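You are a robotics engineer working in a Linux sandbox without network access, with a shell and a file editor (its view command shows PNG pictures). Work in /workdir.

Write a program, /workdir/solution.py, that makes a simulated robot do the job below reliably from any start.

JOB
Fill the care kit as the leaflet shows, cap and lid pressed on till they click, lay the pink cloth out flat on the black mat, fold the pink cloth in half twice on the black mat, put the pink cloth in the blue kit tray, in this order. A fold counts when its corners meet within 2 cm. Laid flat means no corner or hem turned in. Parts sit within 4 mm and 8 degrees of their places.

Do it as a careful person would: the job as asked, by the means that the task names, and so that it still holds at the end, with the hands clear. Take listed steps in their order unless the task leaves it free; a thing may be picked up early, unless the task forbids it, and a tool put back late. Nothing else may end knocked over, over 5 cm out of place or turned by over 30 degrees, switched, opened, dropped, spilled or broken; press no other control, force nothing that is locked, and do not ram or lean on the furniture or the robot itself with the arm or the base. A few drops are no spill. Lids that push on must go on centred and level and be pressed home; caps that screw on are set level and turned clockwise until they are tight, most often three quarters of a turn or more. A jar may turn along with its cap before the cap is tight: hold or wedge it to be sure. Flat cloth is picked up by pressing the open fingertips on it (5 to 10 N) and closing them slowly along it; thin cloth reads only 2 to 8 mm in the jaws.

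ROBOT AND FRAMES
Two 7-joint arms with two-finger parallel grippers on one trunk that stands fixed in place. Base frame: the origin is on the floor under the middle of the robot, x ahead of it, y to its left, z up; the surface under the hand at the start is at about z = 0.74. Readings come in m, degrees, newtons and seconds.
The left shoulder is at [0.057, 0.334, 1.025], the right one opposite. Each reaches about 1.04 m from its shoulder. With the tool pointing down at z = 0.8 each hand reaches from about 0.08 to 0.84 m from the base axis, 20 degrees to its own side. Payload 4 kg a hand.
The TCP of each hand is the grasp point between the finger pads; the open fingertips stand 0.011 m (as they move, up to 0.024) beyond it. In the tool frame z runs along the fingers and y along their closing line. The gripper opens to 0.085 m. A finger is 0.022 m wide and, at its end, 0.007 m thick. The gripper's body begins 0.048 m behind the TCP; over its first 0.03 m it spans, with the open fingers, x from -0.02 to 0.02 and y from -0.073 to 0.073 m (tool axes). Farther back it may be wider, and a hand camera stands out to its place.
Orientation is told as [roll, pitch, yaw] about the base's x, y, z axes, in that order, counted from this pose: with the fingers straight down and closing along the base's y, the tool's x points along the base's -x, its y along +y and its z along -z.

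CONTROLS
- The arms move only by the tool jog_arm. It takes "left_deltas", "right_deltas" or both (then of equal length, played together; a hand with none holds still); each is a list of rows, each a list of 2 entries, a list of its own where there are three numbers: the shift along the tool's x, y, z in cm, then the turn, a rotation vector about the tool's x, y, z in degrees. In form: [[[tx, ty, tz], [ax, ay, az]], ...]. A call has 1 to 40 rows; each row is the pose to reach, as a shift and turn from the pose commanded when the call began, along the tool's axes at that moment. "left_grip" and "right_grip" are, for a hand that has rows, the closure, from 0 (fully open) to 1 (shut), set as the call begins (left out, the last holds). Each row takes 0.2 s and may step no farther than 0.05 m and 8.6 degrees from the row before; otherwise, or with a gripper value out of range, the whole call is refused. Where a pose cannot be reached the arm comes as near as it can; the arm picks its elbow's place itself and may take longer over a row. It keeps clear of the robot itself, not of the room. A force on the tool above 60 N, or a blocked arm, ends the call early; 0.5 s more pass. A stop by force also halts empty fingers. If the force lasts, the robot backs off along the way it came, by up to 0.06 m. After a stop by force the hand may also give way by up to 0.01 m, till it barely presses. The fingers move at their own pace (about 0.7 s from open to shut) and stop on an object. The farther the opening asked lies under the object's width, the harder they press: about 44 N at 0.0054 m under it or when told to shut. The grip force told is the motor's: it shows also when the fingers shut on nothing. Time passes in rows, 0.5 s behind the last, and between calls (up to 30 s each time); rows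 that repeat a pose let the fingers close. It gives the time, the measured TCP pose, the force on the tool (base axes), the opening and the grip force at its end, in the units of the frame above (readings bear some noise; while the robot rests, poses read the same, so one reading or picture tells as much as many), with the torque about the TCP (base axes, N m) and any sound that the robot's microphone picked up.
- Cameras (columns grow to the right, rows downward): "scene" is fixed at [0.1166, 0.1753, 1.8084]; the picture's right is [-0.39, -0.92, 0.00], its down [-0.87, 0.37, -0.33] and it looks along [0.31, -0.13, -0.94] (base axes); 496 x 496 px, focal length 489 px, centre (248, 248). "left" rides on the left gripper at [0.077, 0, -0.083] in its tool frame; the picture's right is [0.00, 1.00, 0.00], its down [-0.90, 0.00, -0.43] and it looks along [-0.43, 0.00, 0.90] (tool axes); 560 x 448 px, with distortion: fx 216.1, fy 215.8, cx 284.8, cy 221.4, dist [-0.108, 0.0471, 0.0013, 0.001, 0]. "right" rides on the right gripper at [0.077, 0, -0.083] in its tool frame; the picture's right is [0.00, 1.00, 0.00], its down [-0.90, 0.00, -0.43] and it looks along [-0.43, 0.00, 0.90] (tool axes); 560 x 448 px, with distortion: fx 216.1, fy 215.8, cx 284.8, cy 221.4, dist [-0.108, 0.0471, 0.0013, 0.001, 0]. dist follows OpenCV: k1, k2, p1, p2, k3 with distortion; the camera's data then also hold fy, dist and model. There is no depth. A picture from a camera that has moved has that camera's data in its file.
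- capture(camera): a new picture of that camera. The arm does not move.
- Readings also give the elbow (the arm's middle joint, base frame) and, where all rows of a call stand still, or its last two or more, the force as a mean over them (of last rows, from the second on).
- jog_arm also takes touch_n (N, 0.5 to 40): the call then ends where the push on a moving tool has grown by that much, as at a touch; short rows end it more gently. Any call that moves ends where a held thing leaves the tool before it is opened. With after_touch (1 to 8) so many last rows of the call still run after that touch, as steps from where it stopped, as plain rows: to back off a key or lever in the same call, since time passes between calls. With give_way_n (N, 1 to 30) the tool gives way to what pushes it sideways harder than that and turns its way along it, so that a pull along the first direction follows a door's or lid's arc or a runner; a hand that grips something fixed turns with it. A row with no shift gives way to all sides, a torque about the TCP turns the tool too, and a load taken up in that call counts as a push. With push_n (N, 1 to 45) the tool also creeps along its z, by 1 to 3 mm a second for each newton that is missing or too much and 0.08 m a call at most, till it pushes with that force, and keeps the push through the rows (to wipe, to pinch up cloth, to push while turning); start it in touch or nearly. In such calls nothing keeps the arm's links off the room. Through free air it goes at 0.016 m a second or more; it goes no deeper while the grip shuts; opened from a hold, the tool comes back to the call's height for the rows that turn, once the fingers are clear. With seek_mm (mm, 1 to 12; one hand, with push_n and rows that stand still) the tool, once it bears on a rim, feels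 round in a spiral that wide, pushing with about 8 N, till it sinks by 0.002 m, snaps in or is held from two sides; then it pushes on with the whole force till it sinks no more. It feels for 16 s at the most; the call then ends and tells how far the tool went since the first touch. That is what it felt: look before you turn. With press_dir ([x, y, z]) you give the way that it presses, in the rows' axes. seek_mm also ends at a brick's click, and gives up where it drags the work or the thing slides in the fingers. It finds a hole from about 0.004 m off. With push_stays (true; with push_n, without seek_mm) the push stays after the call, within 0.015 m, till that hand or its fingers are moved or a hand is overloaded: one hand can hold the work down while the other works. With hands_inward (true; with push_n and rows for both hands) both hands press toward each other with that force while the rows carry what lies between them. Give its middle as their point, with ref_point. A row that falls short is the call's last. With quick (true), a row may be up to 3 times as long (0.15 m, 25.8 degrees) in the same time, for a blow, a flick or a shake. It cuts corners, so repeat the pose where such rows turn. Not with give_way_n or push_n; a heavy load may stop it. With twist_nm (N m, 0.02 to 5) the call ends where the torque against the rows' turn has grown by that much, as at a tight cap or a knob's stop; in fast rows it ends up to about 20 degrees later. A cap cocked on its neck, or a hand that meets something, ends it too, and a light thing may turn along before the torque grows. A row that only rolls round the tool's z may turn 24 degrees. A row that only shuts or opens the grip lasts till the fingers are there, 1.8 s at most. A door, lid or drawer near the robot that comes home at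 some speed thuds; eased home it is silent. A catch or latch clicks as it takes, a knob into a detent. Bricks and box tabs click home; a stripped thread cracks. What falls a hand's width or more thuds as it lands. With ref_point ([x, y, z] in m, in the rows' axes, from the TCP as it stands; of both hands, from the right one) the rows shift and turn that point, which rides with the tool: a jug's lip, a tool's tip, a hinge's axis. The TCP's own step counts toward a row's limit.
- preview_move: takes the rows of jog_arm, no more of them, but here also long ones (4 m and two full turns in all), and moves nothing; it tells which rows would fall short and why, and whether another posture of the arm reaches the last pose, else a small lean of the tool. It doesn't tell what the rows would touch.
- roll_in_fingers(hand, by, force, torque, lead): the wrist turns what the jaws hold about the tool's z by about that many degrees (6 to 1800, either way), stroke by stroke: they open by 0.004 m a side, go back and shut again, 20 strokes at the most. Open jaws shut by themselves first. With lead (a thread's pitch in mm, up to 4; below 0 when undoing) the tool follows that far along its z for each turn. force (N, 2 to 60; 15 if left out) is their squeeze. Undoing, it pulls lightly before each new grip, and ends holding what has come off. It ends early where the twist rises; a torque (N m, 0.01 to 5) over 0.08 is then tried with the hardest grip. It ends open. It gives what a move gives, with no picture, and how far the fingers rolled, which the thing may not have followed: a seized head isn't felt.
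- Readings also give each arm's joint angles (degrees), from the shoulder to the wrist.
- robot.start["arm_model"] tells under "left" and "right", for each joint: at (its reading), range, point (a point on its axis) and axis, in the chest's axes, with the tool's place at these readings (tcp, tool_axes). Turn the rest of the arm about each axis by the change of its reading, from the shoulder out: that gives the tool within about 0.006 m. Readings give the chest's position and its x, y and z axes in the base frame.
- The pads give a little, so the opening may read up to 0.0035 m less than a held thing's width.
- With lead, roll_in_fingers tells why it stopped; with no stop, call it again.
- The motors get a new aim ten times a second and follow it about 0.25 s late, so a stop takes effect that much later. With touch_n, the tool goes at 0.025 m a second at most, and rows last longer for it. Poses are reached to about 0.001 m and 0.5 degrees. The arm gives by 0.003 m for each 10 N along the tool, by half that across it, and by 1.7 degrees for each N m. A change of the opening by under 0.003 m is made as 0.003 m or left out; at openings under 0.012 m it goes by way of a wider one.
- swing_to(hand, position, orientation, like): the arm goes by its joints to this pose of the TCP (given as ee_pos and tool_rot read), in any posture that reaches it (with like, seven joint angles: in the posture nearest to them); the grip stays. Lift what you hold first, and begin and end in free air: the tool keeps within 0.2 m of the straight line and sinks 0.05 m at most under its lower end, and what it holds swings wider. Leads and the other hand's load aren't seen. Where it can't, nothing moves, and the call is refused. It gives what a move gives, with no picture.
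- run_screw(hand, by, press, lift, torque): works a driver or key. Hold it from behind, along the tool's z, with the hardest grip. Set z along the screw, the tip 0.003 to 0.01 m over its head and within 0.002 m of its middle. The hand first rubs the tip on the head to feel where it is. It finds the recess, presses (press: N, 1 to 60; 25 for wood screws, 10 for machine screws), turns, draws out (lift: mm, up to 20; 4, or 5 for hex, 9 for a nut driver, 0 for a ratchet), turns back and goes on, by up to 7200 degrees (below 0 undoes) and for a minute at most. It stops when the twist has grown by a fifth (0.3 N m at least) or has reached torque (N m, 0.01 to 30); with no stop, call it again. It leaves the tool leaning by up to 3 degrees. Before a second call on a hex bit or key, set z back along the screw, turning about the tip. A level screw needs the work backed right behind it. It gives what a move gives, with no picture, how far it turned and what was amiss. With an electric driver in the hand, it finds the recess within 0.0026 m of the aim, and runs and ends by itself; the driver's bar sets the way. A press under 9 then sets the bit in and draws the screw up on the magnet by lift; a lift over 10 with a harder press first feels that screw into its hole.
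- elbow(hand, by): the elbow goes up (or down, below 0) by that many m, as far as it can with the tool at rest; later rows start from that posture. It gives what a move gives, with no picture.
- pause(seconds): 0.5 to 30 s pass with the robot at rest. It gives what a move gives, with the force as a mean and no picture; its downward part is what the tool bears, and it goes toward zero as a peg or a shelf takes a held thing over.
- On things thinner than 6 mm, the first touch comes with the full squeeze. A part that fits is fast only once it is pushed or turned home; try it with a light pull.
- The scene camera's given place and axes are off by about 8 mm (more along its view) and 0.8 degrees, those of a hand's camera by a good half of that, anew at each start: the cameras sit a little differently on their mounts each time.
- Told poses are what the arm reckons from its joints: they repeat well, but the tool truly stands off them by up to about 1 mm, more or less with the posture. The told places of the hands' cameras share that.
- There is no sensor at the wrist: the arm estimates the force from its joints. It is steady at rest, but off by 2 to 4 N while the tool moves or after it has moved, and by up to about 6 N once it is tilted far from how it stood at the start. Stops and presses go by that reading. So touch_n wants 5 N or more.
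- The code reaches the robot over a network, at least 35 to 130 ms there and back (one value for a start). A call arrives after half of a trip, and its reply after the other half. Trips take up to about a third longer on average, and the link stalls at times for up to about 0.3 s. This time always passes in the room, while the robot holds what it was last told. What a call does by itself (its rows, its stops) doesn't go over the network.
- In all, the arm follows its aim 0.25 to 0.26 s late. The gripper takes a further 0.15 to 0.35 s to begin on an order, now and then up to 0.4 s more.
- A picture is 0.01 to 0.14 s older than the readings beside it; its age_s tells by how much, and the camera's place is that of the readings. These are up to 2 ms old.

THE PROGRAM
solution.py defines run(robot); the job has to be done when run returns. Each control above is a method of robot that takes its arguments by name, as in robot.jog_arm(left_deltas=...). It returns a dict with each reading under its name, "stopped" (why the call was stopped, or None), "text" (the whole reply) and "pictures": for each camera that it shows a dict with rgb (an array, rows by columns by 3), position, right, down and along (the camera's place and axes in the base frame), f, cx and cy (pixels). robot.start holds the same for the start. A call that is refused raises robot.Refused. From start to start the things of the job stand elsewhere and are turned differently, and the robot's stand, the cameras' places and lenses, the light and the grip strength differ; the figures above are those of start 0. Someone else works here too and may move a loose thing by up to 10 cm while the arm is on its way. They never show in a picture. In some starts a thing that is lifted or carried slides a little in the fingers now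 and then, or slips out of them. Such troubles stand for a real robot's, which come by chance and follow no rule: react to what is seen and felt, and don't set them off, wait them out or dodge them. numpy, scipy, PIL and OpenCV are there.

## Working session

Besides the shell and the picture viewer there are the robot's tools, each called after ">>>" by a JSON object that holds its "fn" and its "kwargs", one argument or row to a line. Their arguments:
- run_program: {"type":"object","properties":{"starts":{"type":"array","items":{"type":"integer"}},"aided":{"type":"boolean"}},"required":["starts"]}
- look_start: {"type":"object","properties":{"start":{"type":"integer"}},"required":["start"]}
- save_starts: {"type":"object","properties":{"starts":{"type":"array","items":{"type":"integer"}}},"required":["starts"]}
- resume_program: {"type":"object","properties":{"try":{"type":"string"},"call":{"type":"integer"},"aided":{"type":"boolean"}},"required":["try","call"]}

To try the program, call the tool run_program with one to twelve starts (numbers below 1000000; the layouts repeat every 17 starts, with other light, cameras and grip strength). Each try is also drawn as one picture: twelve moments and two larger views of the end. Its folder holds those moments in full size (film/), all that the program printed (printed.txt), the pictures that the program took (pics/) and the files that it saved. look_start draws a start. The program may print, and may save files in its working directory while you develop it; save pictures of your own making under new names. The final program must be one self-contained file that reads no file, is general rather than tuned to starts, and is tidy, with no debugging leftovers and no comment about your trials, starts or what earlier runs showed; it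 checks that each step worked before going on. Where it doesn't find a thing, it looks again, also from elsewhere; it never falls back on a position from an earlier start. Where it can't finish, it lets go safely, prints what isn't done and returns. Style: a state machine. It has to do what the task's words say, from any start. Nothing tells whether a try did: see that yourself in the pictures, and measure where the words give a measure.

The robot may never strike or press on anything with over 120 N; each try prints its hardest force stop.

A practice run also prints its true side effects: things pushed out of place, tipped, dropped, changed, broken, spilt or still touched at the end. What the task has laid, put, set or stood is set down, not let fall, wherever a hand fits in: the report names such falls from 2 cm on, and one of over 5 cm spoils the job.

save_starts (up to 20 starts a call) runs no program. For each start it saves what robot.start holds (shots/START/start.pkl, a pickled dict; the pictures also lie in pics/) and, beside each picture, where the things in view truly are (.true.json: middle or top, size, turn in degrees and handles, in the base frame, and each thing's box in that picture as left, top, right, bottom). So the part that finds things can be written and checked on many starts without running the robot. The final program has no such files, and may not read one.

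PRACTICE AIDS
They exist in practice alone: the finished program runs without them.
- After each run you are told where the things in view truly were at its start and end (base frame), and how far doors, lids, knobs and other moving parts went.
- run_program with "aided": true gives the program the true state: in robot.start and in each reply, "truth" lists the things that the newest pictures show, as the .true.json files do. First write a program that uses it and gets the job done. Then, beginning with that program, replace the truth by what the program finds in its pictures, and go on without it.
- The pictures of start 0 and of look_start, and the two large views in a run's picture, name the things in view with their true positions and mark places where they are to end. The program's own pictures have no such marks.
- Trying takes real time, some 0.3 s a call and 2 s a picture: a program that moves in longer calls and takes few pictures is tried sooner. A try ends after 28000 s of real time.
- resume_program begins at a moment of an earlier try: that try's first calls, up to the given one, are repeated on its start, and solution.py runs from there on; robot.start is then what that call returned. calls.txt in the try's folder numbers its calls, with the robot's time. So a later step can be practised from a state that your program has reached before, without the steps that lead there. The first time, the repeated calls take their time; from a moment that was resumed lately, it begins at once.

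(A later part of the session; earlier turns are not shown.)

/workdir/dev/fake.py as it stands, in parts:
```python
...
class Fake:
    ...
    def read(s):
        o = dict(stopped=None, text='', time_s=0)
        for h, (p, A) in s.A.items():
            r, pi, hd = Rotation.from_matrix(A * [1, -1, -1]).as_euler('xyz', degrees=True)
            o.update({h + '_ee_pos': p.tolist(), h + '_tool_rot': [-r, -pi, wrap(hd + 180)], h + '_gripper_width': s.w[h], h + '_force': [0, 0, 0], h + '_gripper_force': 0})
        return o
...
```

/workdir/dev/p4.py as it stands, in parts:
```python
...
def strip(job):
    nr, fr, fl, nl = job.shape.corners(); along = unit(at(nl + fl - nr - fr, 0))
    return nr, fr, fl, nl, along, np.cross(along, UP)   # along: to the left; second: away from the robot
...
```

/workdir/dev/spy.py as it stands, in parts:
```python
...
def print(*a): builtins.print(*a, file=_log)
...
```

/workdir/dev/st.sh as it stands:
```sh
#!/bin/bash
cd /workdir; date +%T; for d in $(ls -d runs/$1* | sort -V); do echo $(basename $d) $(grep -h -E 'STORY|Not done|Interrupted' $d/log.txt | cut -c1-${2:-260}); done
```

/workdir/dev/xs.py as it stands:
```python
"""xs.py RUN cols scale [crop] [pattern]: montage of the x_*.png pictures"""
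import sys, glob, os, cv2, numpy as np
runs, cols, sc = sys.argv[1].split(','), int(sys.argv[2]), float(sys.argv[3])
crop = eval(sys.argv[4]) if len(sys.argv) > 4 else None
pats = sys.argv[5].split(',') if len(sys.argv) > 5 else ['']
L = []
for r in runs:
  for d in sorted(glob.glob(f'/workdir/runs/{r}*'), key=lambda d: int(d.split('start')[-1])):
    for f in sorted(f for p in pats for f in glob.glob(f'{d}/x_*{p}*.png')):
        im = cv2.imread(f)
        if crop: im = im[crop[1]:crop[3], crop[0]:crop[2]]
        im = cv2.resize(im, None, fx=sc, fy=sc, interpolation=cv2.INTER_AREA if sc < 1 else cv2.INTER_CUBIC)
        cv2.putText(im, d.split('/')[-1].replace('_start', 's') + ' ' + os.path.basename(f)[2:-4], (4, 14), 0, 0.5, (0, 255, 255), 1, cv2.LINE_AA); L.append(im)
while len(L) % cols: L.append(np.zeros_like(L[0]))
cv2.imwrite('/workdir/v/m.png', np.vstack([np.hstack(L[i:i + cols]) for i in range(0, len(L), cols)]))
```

View /workdir/v/m.png

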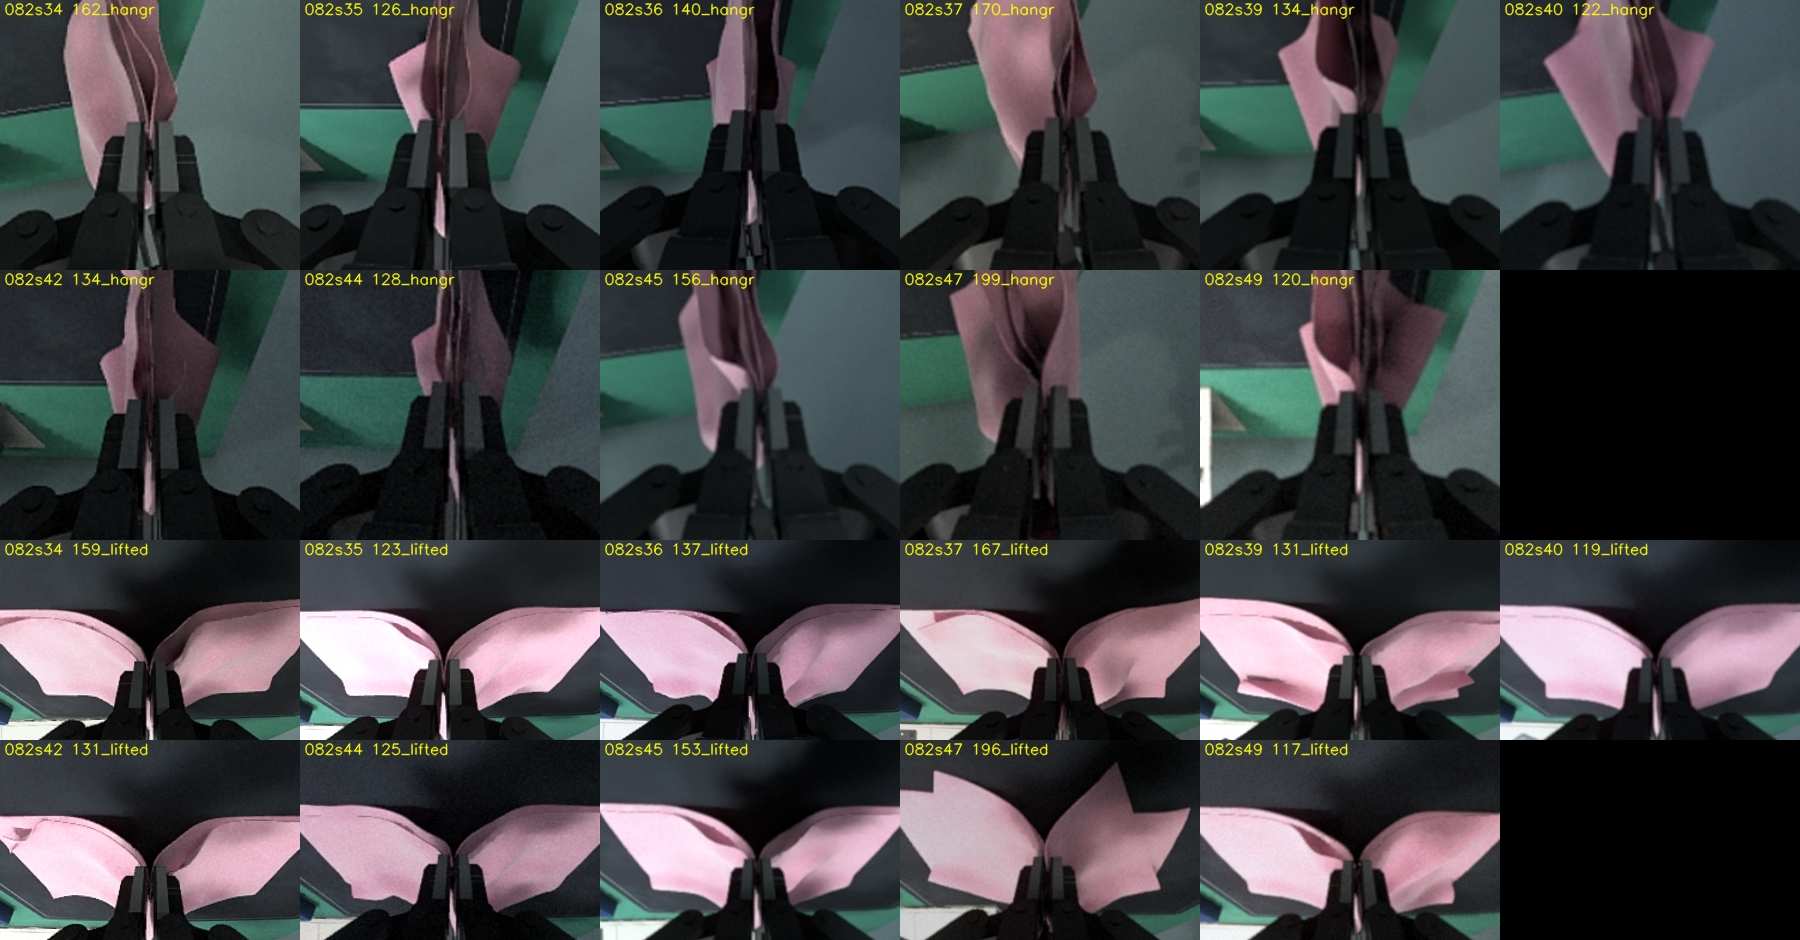

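```bash
cd /workdir; cat > dev/tb.py <<'E'
"""tb.py RUN: T-B corner offsets (left, right) at stages of fold 2"""
import sys,glob,re,numpy as np
def corners(l): return np.array(eval(l.split('cloth',1)[1].split('\n')[0].rsplit(']',1)[0]+']'))
for run in sys.argv[1].split(','):
 for d in sorted(glob.glob(f'/workdir/runs/{run}*'),key=lambda d:int(re.findall(r'\d+',d)[-1])):
    t=open(d+'/log.txt').read()
    if 'STATE fold_twice' not in t or 'STATE fold_once' not in t: continue
    F=corners('cloth '+t.split('STATE fold_once')[0].rsplit('      cloth ',1)[1]); t=t.split('STATE fold_twice')[1].split('STATE inspect')[0]
    if '    trail' not in t: continue
    seq=[(l,) for l in t.split('\n')]; calls=[]
    for l in t.split('\n'):
        if l.startswith('  #'): call=l
        if l.strip().startswith('cloth [['): calls.append((call,corners(l)))
        if l.strip().startswith('gather'): g=len(calls)-1
    C=calls[0][1]; o=np.argsort(-C[:,1]); (BL,TL),(BR,TR)=(sorted(k,key=lambda i:-F[i,0]) for k in (o[:2],o[2:]))
    def tb(k,ax=(0,1)): C=calls[k][1]; return ''.join('(%3d,%3d)'%tuple(v[list(ax)]) for v in (C[TL]-C[BL],C[TR]-C[BR]))
    C=calls[-1][1]; z=[float(re.findall(r'r \[[^,]*,[^,]*, ([0-9.]*)\]',calls[g+k][0])[0]) for k in (3,)]
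    print(run,d.split('start')[-1].rjust(3),'start',tb(0),'shut',tb(g),'hang xz',tb(g+2,(0,2)),'down',tb(g+3),'laid',tb(-1),'BB(%3d,%3d)'%tuple((C[BL]-C[BR])[:2]),z)
E
python3 dev/tb.py 079,080,081,082; dev/st.sh 079 400 | cut -d' ' -f1,10- | cut -c1-250; grep SAY runs/071_start16/log.txt | tail -12
```

```text
079   1 start ( -2,  3)( -2,  1) shut ( 10, -1)(  6,  6) hang xz (  0,  8)(  8, 17) down ( 13,  2)(  5,-23) laid ( 11,  4)(  6,-23) BB( -4,  3) [770.9]
079   4 start ( -2,  1)( 11, 11) shut (  3,-13)( 21, 14) hang xz (-76, 39)(-83, 48) down (-133,-52)(-72, -3) laid (-134,-54)(-73, -3) BB( 37, 66) [770.2]
079   7 start ( -4,  6)( -2,  2) shut (  1, -8)(  4, 14) hang xz (-88, 34)(-95, 33) down (-149,-46)(-98,  5) laid (-148,-49)(-99,  5) BB( 44, 56) [770.6]
079   9 start ( -1,  1)( -1,  1) shut ( 11, -1)(  8,  8) hang xz (  7,  7)(  5, 19) down (  9, -2)(  7,-21) laid (  9,  0)(  7,-21) BB(  3,  8) [772.0]
079  10 start ( -1, -4)( 13, -4) shut (  7,-13)( 17, -1) hang xz (-75, 34)(-104, 34) down (-111,-55)(-110, 11) laid (-111,-55)(-110, 11) BB(  6, 68) [768.1]
079  16 start ( -2,  2)( -2,  1) shut (  7, -5)(  9,  2) hang xz (-82, 37)(-105, 36) down (-125,-59)(-113, 14) laid (-124,-60)(-114, 14) BB(  3, 70) [770.1]
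080   1 start (-48, 59)( -2,-15) shut (-35, 40)( -3,  5) hang xz (-134, 41)(-37, 42) down (-164,-44)(-38,-36) laid (-165,-43)(-38,-36) BB(109, 30) [768.2]
080   2 start (  0,  3)( -1,  0) shut (  7,  0)(  3,  3) hang xz ( -2, 14)( -3, 14) down ( -9,-12)( -8,-15) laid ( -8, -8)( -8,-16) BB( -4, -1) [770.9]
080   4 start ( -2,  3)( -1, -3) shut ( -2,-10)( -2, 15) hang xz (-69, 27)(-78, 24) down (-110,-48)(-91, 19) laid (-112,-46)(-91, 19) BB( 13, 69) [771.0]
080   7 start (  0,  6)( -5,  7) shut (  3,  2)(  3,  5) hang xz ( 11,  6)( 13,  5) down (  3,  0)(  9, -8) laid (  3, -1)(  9, -8) BB(  7,  4) [769.1]
080  10 start (  1,  2)( -3,  2) shut (  5, -6)(  1,  7) hang xz (-92, 35)(-98, 36) down (-148,-47)(-98, 12) laid (-143,-50)(-99, 12) BB( 39, 65) [770.9]
080  12 start ( -1,  4)( -2,  4) shut (  4,  0)(  4, 10) hang xz (  3,  3)( 10,  7) down (  5, -2)(  8, -1) laid (  2,  0)(  8, -2) BB( -4,  1) [771.7]
080  13 start ( -2,  8)( -3,  3) shut (  1,  4)(  2,  5) hang xz (  6,  2)( 14,  6) down (  3,  4)( 14, -5) laid (  2,  4)( 14, -5) BB(  5, -1) [772.6]
080  15 start ( -2, -1)( -4, -3) shut (  2, -2)(  1,  2) hang xz (-13, 14)(  1, 24) down ( -2, -5)( -8,-32) laid ( -1, -1)( -7,-32) BB( -4,  5) [772.0]
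080  16 start ( -2, -7)(  1, -7) shut (  1, -6)(  5,  0) hang xz (  9, 13)( 13, 17) down ( 10, -3)( 18,-32) laid (  8, -2)( 19,-32) BB(  2,  3) [771.0]
081  18 start ( -3,  1)(  0, -2) shut (  3,  1)(  5,  4) hang xz (  9, 11)(  3, 15) down ( 13, -2)(  5, -6) laid ( 12, -1)(  5, -7) BB( -3,  2) [768.7]
081  21 start ( -1,  1)(  2,  2) shut (  4,  0)(  5,  8) hang xz (  6, 10)(  8, 17) down (  4, -5)( -1, -9) laid (  5, -3)(  0,-10) BB(-11,  2) [769.4]
081  23 start ( -2,  0)(  3,  2) shut (  4, -1)( 13,  3) hang xz (  6,  9)( 16, 14) down (  5, -4)( 17, -8) laid (  5, -2)( 15,-12) BB(  8,  3) [769.4]
081  24 start ( -2, -1)( -1, -6) shut (  6, -7)(  3,  2) hang xz ( 42, 33)(  8, 12) down ( 51,-17)(  9, -7) laid ( 47,-17)(  7, -9) BB( -5,  2) [768.2]
081  25 start ( -2,  0)(  6,  7) shut (  3, -1)( 10, 10) hang xz ( 10,  9)(  3, 20) down (  5, -3)( 21,-28) laid (  3, -2)( 22,-30) BB(  0,  2) [769.4]
081  27 start ( -1,  6)( -3,  3) shut (  2,  0)(  1,  8) hang xz (-87, 34)(-91, 36) down (-120,-51)(-106,-34) laid (-121,-51)(-105,-34) BB( 28, 26) [768.3]
081  28 start ( -3,  0)( -1, -3) shut (  4, -2)( 11, -1) hang xz ( 14,  3)( 19,  4) down (  0, -2)( 16, -6) laid (  0, -1)( 17, -8) BB(  7,  6) [769.5]
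081  29 start ( -1,  0)( -2,  0) shut (  5, -1)(  2,  7) hang xz (  9,  9)( -6, 22) down ( 12, -2)( -3,-11) laid ( 11, -2)( -3,-12) BB( -4,  0) [768.6]
082  34 start ( -4, -3)(  2,  1) shut (  4, -4)(  8,  8) hang xz ( -3, 12)(  5, 13) down ( -1, -7)( -3,-16) laid ( -1, -4)( -2,-17) BB(-14,  2) [773.7]
082  35 start ( -3,  1)(  0,  0) shut (  2,  1)(  6,  3) hang xz (  5,  6)( 19,  4) down (  2, -3)( 13, -4) laid (  0,  0)(  9,-10) BB(  5,  6) [768.7]
082  36 start ( -1,  1)(  3,  1) shut (  2, -3)(  2, 14) hang xz (  3, 15)( -4, 15) down ( -1, -6)( -7,-19) laid ( -1, -5)( -7,-19) BB(  0,  2) [768.9]
082  37 start ( -2,  5)(  1, 11) shut ( -6,-20)(  2, 28) hang xz (-20, 31)( -2, 35) down (-17,-27)( -3,-28) laid (-17,-26)( -2,-28) BB(  3,  1) [770.9]
082  39 start ( -2, -3)(  2, -1) shut (  5, -6)( 20,  2) hang xz (  6, 10)( 13, 11) down (  8, -4)( 13,-11) laid (  7, -3)( 13,-15) BB(  3,  3) [773.4]
082  40 start ( -1,  3)(  0,  0) shut (  5,  2)( 12,  4) hang xz (  7,  8)( 18,  8) down (  8, -2)( 18, -4) laid (  8,  1)( 19, -5) BB( -2,  3) [768.4]
082  42 start ( -2,  1)(  8, 12) shut (  1,  0)( 13, 15) hang xz ( -3, 11)(  9, 18) down ( -2, -6)( -1,-13) laid ( -2, -5)(  0,-14) BB( -4,  1) [771.3]
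082  44 start ( -1,  2)(  1,  2) shut (  5, -1)( 12,  2) hang xz (  7,  6)( 11,  6) down (  7, -3)(  5,-10) laid (  6, -2)(  5,-10) BB( 10,  0) [769.8]
082  45 start ( -1,  2)( -2,  0) shut (  6,  0)(  6,  2) hang xz (  1,  9)(  0, 14) down (  7, -3)( -1,-11) laid (  5, -1)( -1,-14) BB( 11,  3) [772.8]
082  49 start ( -1,  6)( -3,  4) shut ( -1, -1)(  5, 10) hang xz ( 32, 13)( 12, 18) down ( 35, -9)( 11,-11) laid ( 36, -6)( 11,-16) BB( -3, -3) [772.3]
08:31:12
079_start0 66 S 82 S 89 S 93 S S 95 S S 97 S 98 I 98 P2.0/0.0 90 S 96 P2.3/0.3
079_start1 S 97 S 97 C 97 P2.3/2.1 J2.3/2.1 49 T-B[-2,3][-2,1] h-4.2 h-8.4 h-10.6 P1.7/2.1 J1.7/2.1 25 all30 [-4,3][6,-23][7,7] F1.7 T1.7 26 all30 [-2,0][2,-22][-12,-27]
079_start2 74 S 90 S 90 S 95 S 96 S 96 I 97 C 98 P2.1/2.1 J2.1/2.1 49 T-B[0,-3][0,-2] 50 T-B[0,-3][0,-2] h-4.7 h-10.1 h0.0 P2.1/2.1 J2.1/2.1 32 all144 [19,70][-108,16][-113,13] REJECTED
079_start3 S S 83 S 87 S 88 S 93 S 91 S 91 C 94 S 98 S 96 S 98 I 99 C
079_start4 S 69 S 74 S 92 S 96 S 98 S 97 I 99 P2.4/2.4 J2.4/2.4 50 T-B[-2,1][11,11] h-4.5 h-9.0 h0.0 P2.4/2.0 J2.0/2.0 32 all144 [37,66][-73,-3][-97,12] REJECTED
079_start7 97 P2.1/2.1 J2.1/2.1 49 T-B[-4,6][-2,2] h-2.7 P2.1/2.5 J2.1/2.5 32 all156 [44,56][-99,5][-104,7] REJECTED
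079_start9 D 51 D 62 S 97 C 99 P1.9/2.4 J1.9/2.4 49 T-B[-1,1][-1,1] h-4.9 h-8.0 h-11.2 P2.4/2.7 J2.7/2.7 23 all29 [3,8][7,-21][12,8] F3.2 T2.4 23 all11 [2,0][-2,-8][1,-8]
079_start10 99 C 100 P2.0/2.0 J2.0/2.0 50 T-B[-1,-4][13,-4] h-5.4 h-11.1 h0.0 P2.0/2.5 J2.0/2.5 32 all129 [6,68][-110,11][-105,13] REJECTED
079_start13 fell short Interrupted: the hand fell short Interrupted: the hand fell short Interrupted: the hand fell short Interrupted: the hand fell short Interrupted: the hand fell short Interrupted: the hand fell short Interrupted: the hand fell sh
079_start14 fell short Interrupted: the hand fell short Not done: CAP STORY 34 D 34 D 71 S 71 S 94 S 95 S 93 S 95 C 96 S 97 S 96 S 97 S 94 P2.4/2.0
079_start15 force on the tool passed its limit at 60 N (the readings are from after the stop); the commanded pose is now the measured one STORY 32 D 55 D 79 S 90 S 94 S 97 S 97 S 98 P2.4/2.4 J2.4/2.4 50 T-B[-1,2][-4,0] MOVED 49 T-B[-1,2][-4,0] h-4.0 
079_start16 S 95 S 96 S 96 P2.4/2.4 J2.4/2.4 49 T-B[-2,2][-2,1] h-5.5 h-10.8 h0.0 P2.1/2.4 J2.1/2.4 32 all138 [3,70][-114,14][-121,10] REJECTED
SAY start [[-85, -158, 3], [-88, -150, 1], [-74, 143, 1], [-85, 139, 4]] top 22 0.49
SAY nudged [[-84, -149, 4], [-88, -150, 1], [-75, 143, 1], [-79, 139, 10]] top 27 0.5
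SAY edge [-86, -3, 3] spine [61, -7, 3]
SAY pinched [0.0021, 0.0035] [[-89, -128, 5], [-99, -127, 1], [-73, 125, 1], [-70, 126, 6]] top 45 0.41
SAY lifted jaws [0.0021, 0.0035] F [-0.9, 0.9, 0.8] [[-87, -120, 3], [-97, -119, 1], [-73, 114, 1], [-69, 115, 8]] top 60 0.4
SAY hanging [[-65, 90, 33], [-73, 108, 29], [-62, 115, 32], [-58, 132, 35]] top 184 0.11
SAY down [[-71, 48, 1], [-71, 52, 3], [-72, 50, 4], [-70, 51, 6]] top 30 0.23
SAY end [[-73, 40, 1], [-73, 44, 3], [-74, 42, 4], [-71, 41, 6]] top 31 0.25
SAY RESULT end gaps [4, 4, 2, 5, 5, 4] area 23
```

```bash
cd /workdir; for s in 47 37 45; do sed -n '/STATE fold_twice/,/gather/p' runs/082_start$s/log.txt | grep -E '^  #.* r \[' | sed -E 's/\{[^}]*\}//; s/ l \[.* r \[/ r [/' | cut -c1-190 | head -9; done; python3 dev/xs.py 082 6 2.0 "(205,190,355,310)" w47
```

```text
  #95 t=215.9  r [508.3, 247.1, 831.5] [6.0, -0.8, 0.3] F=[0.5, 0.3, -0.1] w=47.1/0.1 
  #98 t=217.7  r [506.0, 248.1, 778.0] [3.0, -4.3, -0.1] F=[-0.6, -0.8, 0.2] w=47.1/0.1 
  #99 t=219.0  r [507.0, 248.3, 768.1] [0.5, 1.3, -0.1] F=[0.4, -0.6, 0.7] w=47.1/0.1 right hand out of reach, approached as far as the arm can: row 2 (row 2: joint 4 at its end (1 is at the
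  #100 t=220.0  r [507.0, 247.2, 778.1] [0.5, 1.3, -0.1] F=[-0.7, 0.1, 0.0] w=47.1/0.1 
  #101 t=220.7  r [509.1, 246.5, 778.4] [0.6, 1.2, -0.1] F=[0.0, 1.0, -0.5] w=47.1/0.2 right hand out of reach, approached as far as the arm can: row 1 (row 1: joint 4 at its end (1 is at th
  #103 t=223.3  r [497.6, 246.5, 776.3] [0.5, -29.1, -0.1] F=[-0.3, 0.3, -0.2] w=47.1/0.0 
  #108 t=230.3  r [497.1, 246.6, 777.1] [0.5, -29.1, -0.1] F=[0.5, -0.2, -0.7] w=42.5/0.1 
  #109 t=232.0  r [497.0, 246.6, 777.2] [0.5, -29.1, -0.1] F=[0.5, -0.1, -0.8] w=36.3/0.1 
  #110 t=237.6  r [496.0, 246.6, 777.4] [0.5, -29.1, -0.1] F=[0.2, 0.3, -0.7] w=30.4/0.0 
  #133 t=294.8  r [502.4, 247.0, 831.4] [3.0, -3.8, -0.4] F=[2.1, 0.7, 0.0] w=47.3/0.1 
  #136 t=296.7  r [504.3, 246.5, 777.8] [5.9, 1.9, -0.6] F=[-0.2, -0.4, -0.3] w=47.3/0.1 
  #137 t=299.0  r [504.1, 248.3, 763.1] [0.0, 1.3, -0.7] F=[-1.4, -2.7, 7.8] w=47.5/1.4 
  #138 t=299.8  r [503.8, 247.8, 763.4] [0.1, 1.6, -0.7] F=[2.4, 0.4, 2.5] w=47.3/0.9 
  #139 t=300.6  r [503.6, 247.8, 763.4] [0.1, 1.6, -0.7] F=[2.5, 0.5, 2.6] w=47.3/0.1 right hand out of reach, approached as far as the arm can: row 1 (row 1: joint 4 at its end (1 is at the
  #141 t=303.2  r [492.2, 248.3, 764.0] [0.0, -28.3, -0.6] F=[2.6, 0.0, 5.2] w=47.3/1.0 
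  #146 t=310.3  r [491.5, 247.6, 764.7] [0.0, -28.4, -0.6] F=[0.5, 0.0, 5.7] w=41.1/2.4 
  #147 t=311.8  r [491.1, 248.2, 765.2] [0.1, -28.4, -0.7] F=[3.0, 0.9, 3.0] w=35.2/0.5 
  #148 t=313.5  r [490.7, 246.9, 765.7] [0.0, -28.3, -0.7] F=[-1.9, -1.5, 7.4] w=29.7/2.1 
  #131 t=281.1  r [460.1, 249.3, 832.4] [0.2, -1.2, 0.3] F=[0.8, -0.5, -1.3] w=47.6/0.1 
  #134 t=282.9  r [458.1, 249.0, 778.4] [-0.1, 1.8, 0.4] F=[-0.1, -0.5, -1.1] w=47.6/0.2 
  #135 t=284.4  r [458.2, 249.5, 762.6] [0.1, 2.0, 0.3] F=[-0.6, -2.2, 6.6] w=47.6/0.5 
  #136 t=285.2  r [458.3, 249.5, 762.8] [0.0, 2.1, 0.3] F=[-0.7, -1.5, 2.3] w=47.6/0.4 
  #137 t=286.3  r [466.4, 249.0, 762.7] [0.0, 2.2, 0.3] F=[-2.1, -1.0, 0.8] w=47.6/0.4 
  #139 t=289.1  r [455.5, 250.3, 763.4] [0.1, -28.0, 0.2] F=[1.3, 0.1, 5.9] w=47.3/0.5 
  #144 t=296.2  r [455.2, 249.2, 764.1] [0.0, -28.3, 0.3] F=[-0.1, -0.3, 5.9] w=42.3/2.8 
  #145 t=298.1  r [454.5, 251.4, 764.6] [0.2, -28.3, 0.3] F=[-0.3, 0.7, 5.6] w=36.0/0.4 
  #146 t=299.8  r [454.2, 250.6, 765.4] [0.0, -28.1, 0.2] F=[0.3, 0.0, 4.8] w=30.4/0.3 
```

View /workdir/v/m.png

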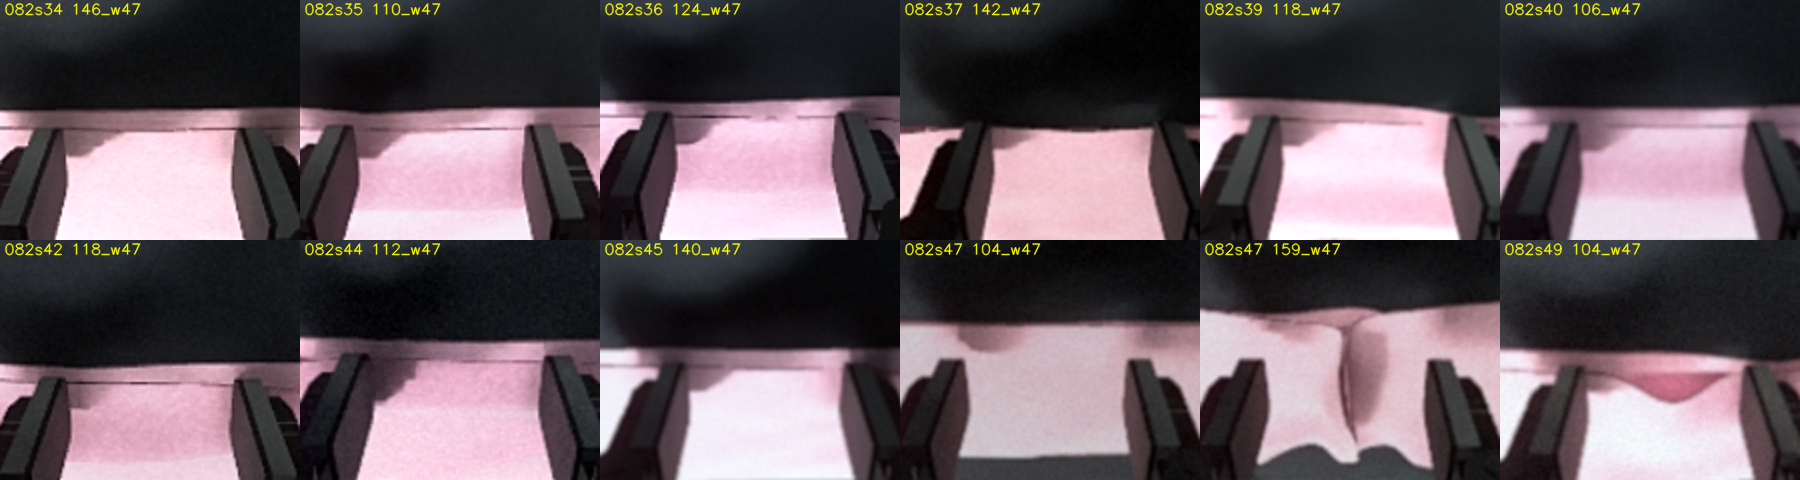

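```bash
cd /workdir && wc -l src/*.py && cat src/00_head.py src/10_hands.py
```

```text
   89 src/00_head.py
  195 src/10_hands.py
  161 src/20_view.py
  182 src/30_kitsee.py
  242 src/40_cloth.py
  238 src/50_job.py
  233 src/60_clothmoves.py
  269 src/61_clothjob.py
   10 src/90_run.py
 1619 total
"""Fills the care kit, then lays the pink cloth flat, folds it twice and puts it in the tray.

The job is a state machine (class Job). Every state looks before it acts and looks again
afterwards; what it sees decides which state comes next. Lengths are in m, angles in degrees.
"""
import itertools
import math
from dataclasses import dataclass, replace
from functools import cached_property

import cv2
import numpy as np
from scipy.ndimage import distance_transform_edt, gaussian_filter1d, map_coordinates
from scipy.optimize import least_squares
from scipy.spatial.transform import Rotation

TABLE = 0.74
UP = np.array([0.0, 0.0, 1.0])
SHOULDER = {'left': np.array([0.06, 0.33, 1.025]), 'right': np.array([0.06, -0.33, 1.025])}
CAMERA_ON_TOOL = np.array([0.077, 0.0, -0.083])
FULL_OPENING = 0.085


# ---------------------------------------------------------------------------- geometry

def norm(v):
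    return np.linalg.norm(v, axis=-1)


def unit(v):
    return v / norm(v)[..., None]


def bearing(v):
    return math.degrees(math.atan2(v[1], v[0]))


def towards(angle):
    return np.array([math.cos(math.radians(angle)), math.sin(math.radians(angle)), 0.0])


def wrap(angle):
    return (angle + 180) % 360 - 180


def at(point, z):
    return np.array([point[0], point[1], z], float)


def spin(angle):
    c, s, _ = towards(angle)
    return np.array([[c, -s, 0], [s, c, 0], [0, 0, 1]])


def ring(count):
    """Level unit vectors all the way round."""
    return np.array([towards(360 * k / count) for k in range(count)])


def grid(half, step):
    """Level offsets that cover a square, row by row."""
    ticks = np.arange(-half, half + step / 2, step)
    return np.stack(np.meshgrid(ticks, ticks, [0.0], indexing='ij'), -1).reshape(-1, 3)


def square(values):
    """Values that belong to a grid, as an image."""
    return values.reshape(2 * (math.isqrt(len(values)),) + values.shape[1:])


def ramp(value, zero, one):
    """0 at zero, 1 at one, a straight line between them."""
    return np.clip((value - zero) / (one - zero), 0, 1)


@dataclass(frozen=True, eq=False)
class Place:
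    """Where a flat thing lies and how it is turned."""
    origin: np.ndarray
    turn: float = 0.0

    def world(self, local):
        return self.origin + np.asarray(local) @ spin(self.turn).T

    def local(self, point):
        return (point - self.origin) @ spin(self.turn)

    def way(self, angle):
        return towards(self.turn + angle)


# ---------------------------------------------------------------------------- hands

SHORT = 'the hand fell short'


class Interrupted(Exception):
    """A move did not get where it should: something was in the way, or left the fingers."""


class GiveUp(Exception):
    """The job cannot be finished."""


def tip_length(opening):
    """How far the fingertips stand beyond the grasp point."""
    return 0.0245 - 0.0135 * (opening / FULL_OPENING) ** 3


def hand_pieces(opening):
    """Points all over each piece of the hand (fingers, body, wrist, camera), in the tool's axes."""
    gap, tip = opening / 2, tip_length(opening)
    boxes = [((-0.011, 0.011), (gap, gap + 0.008), (-0.016, tip)),
             ((-0.012, 0.012), (gap, gap + 0.018), (-0.026, -0.012)),
             ((-0.020, 0.020), (gap * 0.8, gap + 0.032), (-0.048, -0.026)),
             ((-0.020, 0.020), (0, 0.073), (-0.080, -0.048)),
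             ((-0.040, 0.040), (0, 0.060), (-0.200, -0.080)),
             ((0.040, 0.100), (0, 0.030), (-0.120, -0.066))]
    halves = [np.array(list(itertools.product(*(np.linspace(low, high, 2 + int((high - low) / 0.014))
                                                for low, high in box)))) for box in boxes]
    return [half * [1, side, 1] for half in halves for side in (1, -1)]


@dataclass(frozen=True, eq=False)
class Pose:
    """A hand's grasp point. Its camera stands out toward heading and the fingers close across that;
    pitch leans the fingers toward the heading, roll to the left of it."""
    point: np.ndarray
    heading: float = 0.0
    pitch: float = 0.0
    roll: float = 0.0

    @property
    def angles(self):
        return np.array([self.heading, self.pitch, self.roll])

    @property
    def axes(self):
        turn = Rotation.from_euler('xyz', [self.roll, -self.pitch, self.heading], degrees=True)
        return turn.as_matrix() * [1, -1, -1]

    @property
    def tip(self):
        return self.point + self.axes[:, 2] * tip_length(0)

    def shifted(self, shift):
        return replace(self, point=self.point + shift)

    def at_least(self, z):
        return self.shifted(UP * max(0, z - self.point[2]))

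    def holding(self, on_tool, point):
        """The same attitude, with the point on_tool (in the tool's axes) at point."""
        return replace(self, point=point - self.axes @ on_tool)

    def blend(self, other, share):
        return Pose(self.point + (other.point - self.point) * share,
                    *(self.angles + (other.angles - self.angles) * share))


def azimuth(hand, point):
    return bearing(point - SHOULDER[hand])


def within_arm(hand, pose):
    return 0.28 < norm(pose.point - 0.31 * pose.axes[:, 2] - SHOULDER[hand]) < 0.712


def reachable(hand, pose):
    return within_arm(hand, pose) and abs(pose.heading - azimuth(hand, pose.point)) <= 135


LEANS = sorted(itertools.product(range(-60, 61, 3), repeat=2), key=lambda lean: math.hypot(*lean))
FINGERTIPS = np.array([0, 0, tip_length(0)])


def reaching(hand, pose, pivot=FINGERTIPS):
    """The pose, leant about pivot (in the tool's axes) by no more than the arm needs."""
    point = pose.point + pose.axes @ pivot
    poses = (replace(pose, pitch=pose.pitch + p, roll=pose.roll + r).holding(pivot, point) for p, r in LEANS)
    return next((leant for leant in poses if within_arm(hand, leant)), pose)


def tips_at(point, heading, pitch=0.0):
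    return Pose(point, heading, pitch).holding(FINGERTIPS, point)


class Hands:
    """Both arms, moved in base coordinates."""

    def __init__(self, robot):
        self.robot = robot
        self.reading = robot.start
        self.mounts = {hand: np.zeros(6) for hand in SHOULDER}
        self.pose = {hand: self.measured(hand) for hand in SHOULDER}  # as last commanded

    def measured(self, hand):
        point = np.array(self.reading[hand + '_ee_pos'], float)
        roll, pitch, yaw = self.reading[hand + '_tool_rot']
        ahead = azimuth(hand, point)
        return Pose(point, ahead + wrap(yaw + 180 - ahead), pitch, -roll)

    def track(self, hand, aim):
        """Keeps the commanded pose, and lets the readings slowly correct it."""
        now = self.measured(hand)
        close = norm(now.point - aim.point) < 0.002 and norm(now.angles - aim.angles) < 1.2
        self.pose[hand] = aim.blend(now, 0.2) if close else now

    def opening(self, hand):
        return self.reading[hand + '_gripper_width']

    def look(self, hand):
        picture = self.robot.capture(camera=hand)['pictures'][hand]
        return View(picture, self.measured(hand), self.opening(hand), self.mounts[hand])

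    def heard_click(self):
        return any(word in self.reading['text'].partition('heard')[2] for word in ('snap', 'click'))

    def play(self, paths, opening=None, **options):
        """Runs a list of poses for each hand, one a row. Returns why it stopped early, or None."""
        for first in range(0, len(next(iter(paths.values()))), 40):
            call = {}
            for hand, path in paths.items():
                now = self.pose[hand]
                call[hand + '_deltas'] = [[((pose.point - now.point) @ now.axes * 100).tolist(),
                                           Rotation.from_matrix(now.axes.T @ pose.axes).as_rotvec(degrees=True).tolist()]
                                          for pose in path[first:first + 40]]
                if opening is not None:
                    call[hand + '_grip'] = float(np.clip(1 - opening / FULL_OPENING, 0, 1))
            self.reading = self.robot.jog_arm(**call, **options)
            for hand, path in paths.items():
                aim = path[first:first + 40][-1]
                self.track(hand, aim)
                if self.reading['stopped'] or norm(self.pose[hand].point - aim.point) > 0.008 and 'push_n' not in options:
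                    return self.reading['stopped'] or SHORT
        return None

    def paths(self, ways, step):
        """Straight lines through each hand's waypoints, cut into rows that keep the hands in step."""
        ways = {hand: [self.pose[hand], *way] for hand, way in ways.items()}
        paths = {hand: [] for hand in ways}
        for k in range(1, len(next(iter(ways.values())))):
            rows = max(math.ceil(max(norm(way[k].point - way[k - 1].point) / step,
                                     norm(way[k].angles - way[k - 1].angles) / 7.2, 0.01)) for way in ways.values())
            for hand, way in ways.items():
                paths[hand] += [way[k - 1].blend(way[k], (row + 1) / rows) for row in range(rows)]
        return paths

    def move(self, step=0.04, opening=None, **ways):
        """Moves through free air; a hand is given a pose or a list of them."""
        paths = self.paths({hand: [reaching(hand, pose) for pose in (way if isinstance(way, list) else [way])]
                            for hand, way in ways.items()}, step)
        stopped = self.play({hand: path + path[-1:] for hand, path in paths.items()}, opening)
        if stopped == SHORT:  # after a press the arm's aim lies deeper than its readings
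            stopped = self.play(self.paths({hand: path[-1:] for hand, path in paths.items()}, step), opening)
        if stopped:
            raise Interrupted(stopped)

    def feel(self, hand, pose, force=6):
        """Moves slowly toward pose; tells whether the hand met something on the way."""
        return bool(self.play(self.paths({hand: [pose]}, 0.004), touch_n=force))

    def press(self, hand, force, rows, opening=None, **options):
        """Presses straight down through the rows: a list of poses, or a number of rows to stand still for."""
        now = self.pose[hand]
        path = [now] * rows if isinstance(rows, int) else rows
        return self.play({hand: path}, opening, push_n=force, press_dir=(-UP @ now.axes).tolist(), **options)

    def bear_down(self, paths, opening=None):
        """Aims the hands at poses within the table, so that the arms' give sets the force on it."""
        self.play(paths, opening)
        if not self.reading['stopped']:
            self.pose.update({hand: path[-1] for hand, path in paths.items()})

    def set_opening(self, opening, *hands):
        self.play({hand: [self.pose[hand]] for hand in hands}, opening)

    def swing(self, hand, pose):
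        """Goes to pose by the joints, elbow up and the wrist in the middle of its range."""
        sign, ahead = (1 if hand == 'right' else -1), azimuth(hand, pose.point)
        self.reading = self.robot.swing_to(
            hand=hand, position=pose.point.tolist(), orientation=[-pose.roll, pose.pitch, wrap(pose.heading + 180)],
            like=[sign * ahead, 0, 0, 105, 0, 55, sign * (pose.heading - ahead)])
        self.track(hand, pose)
```

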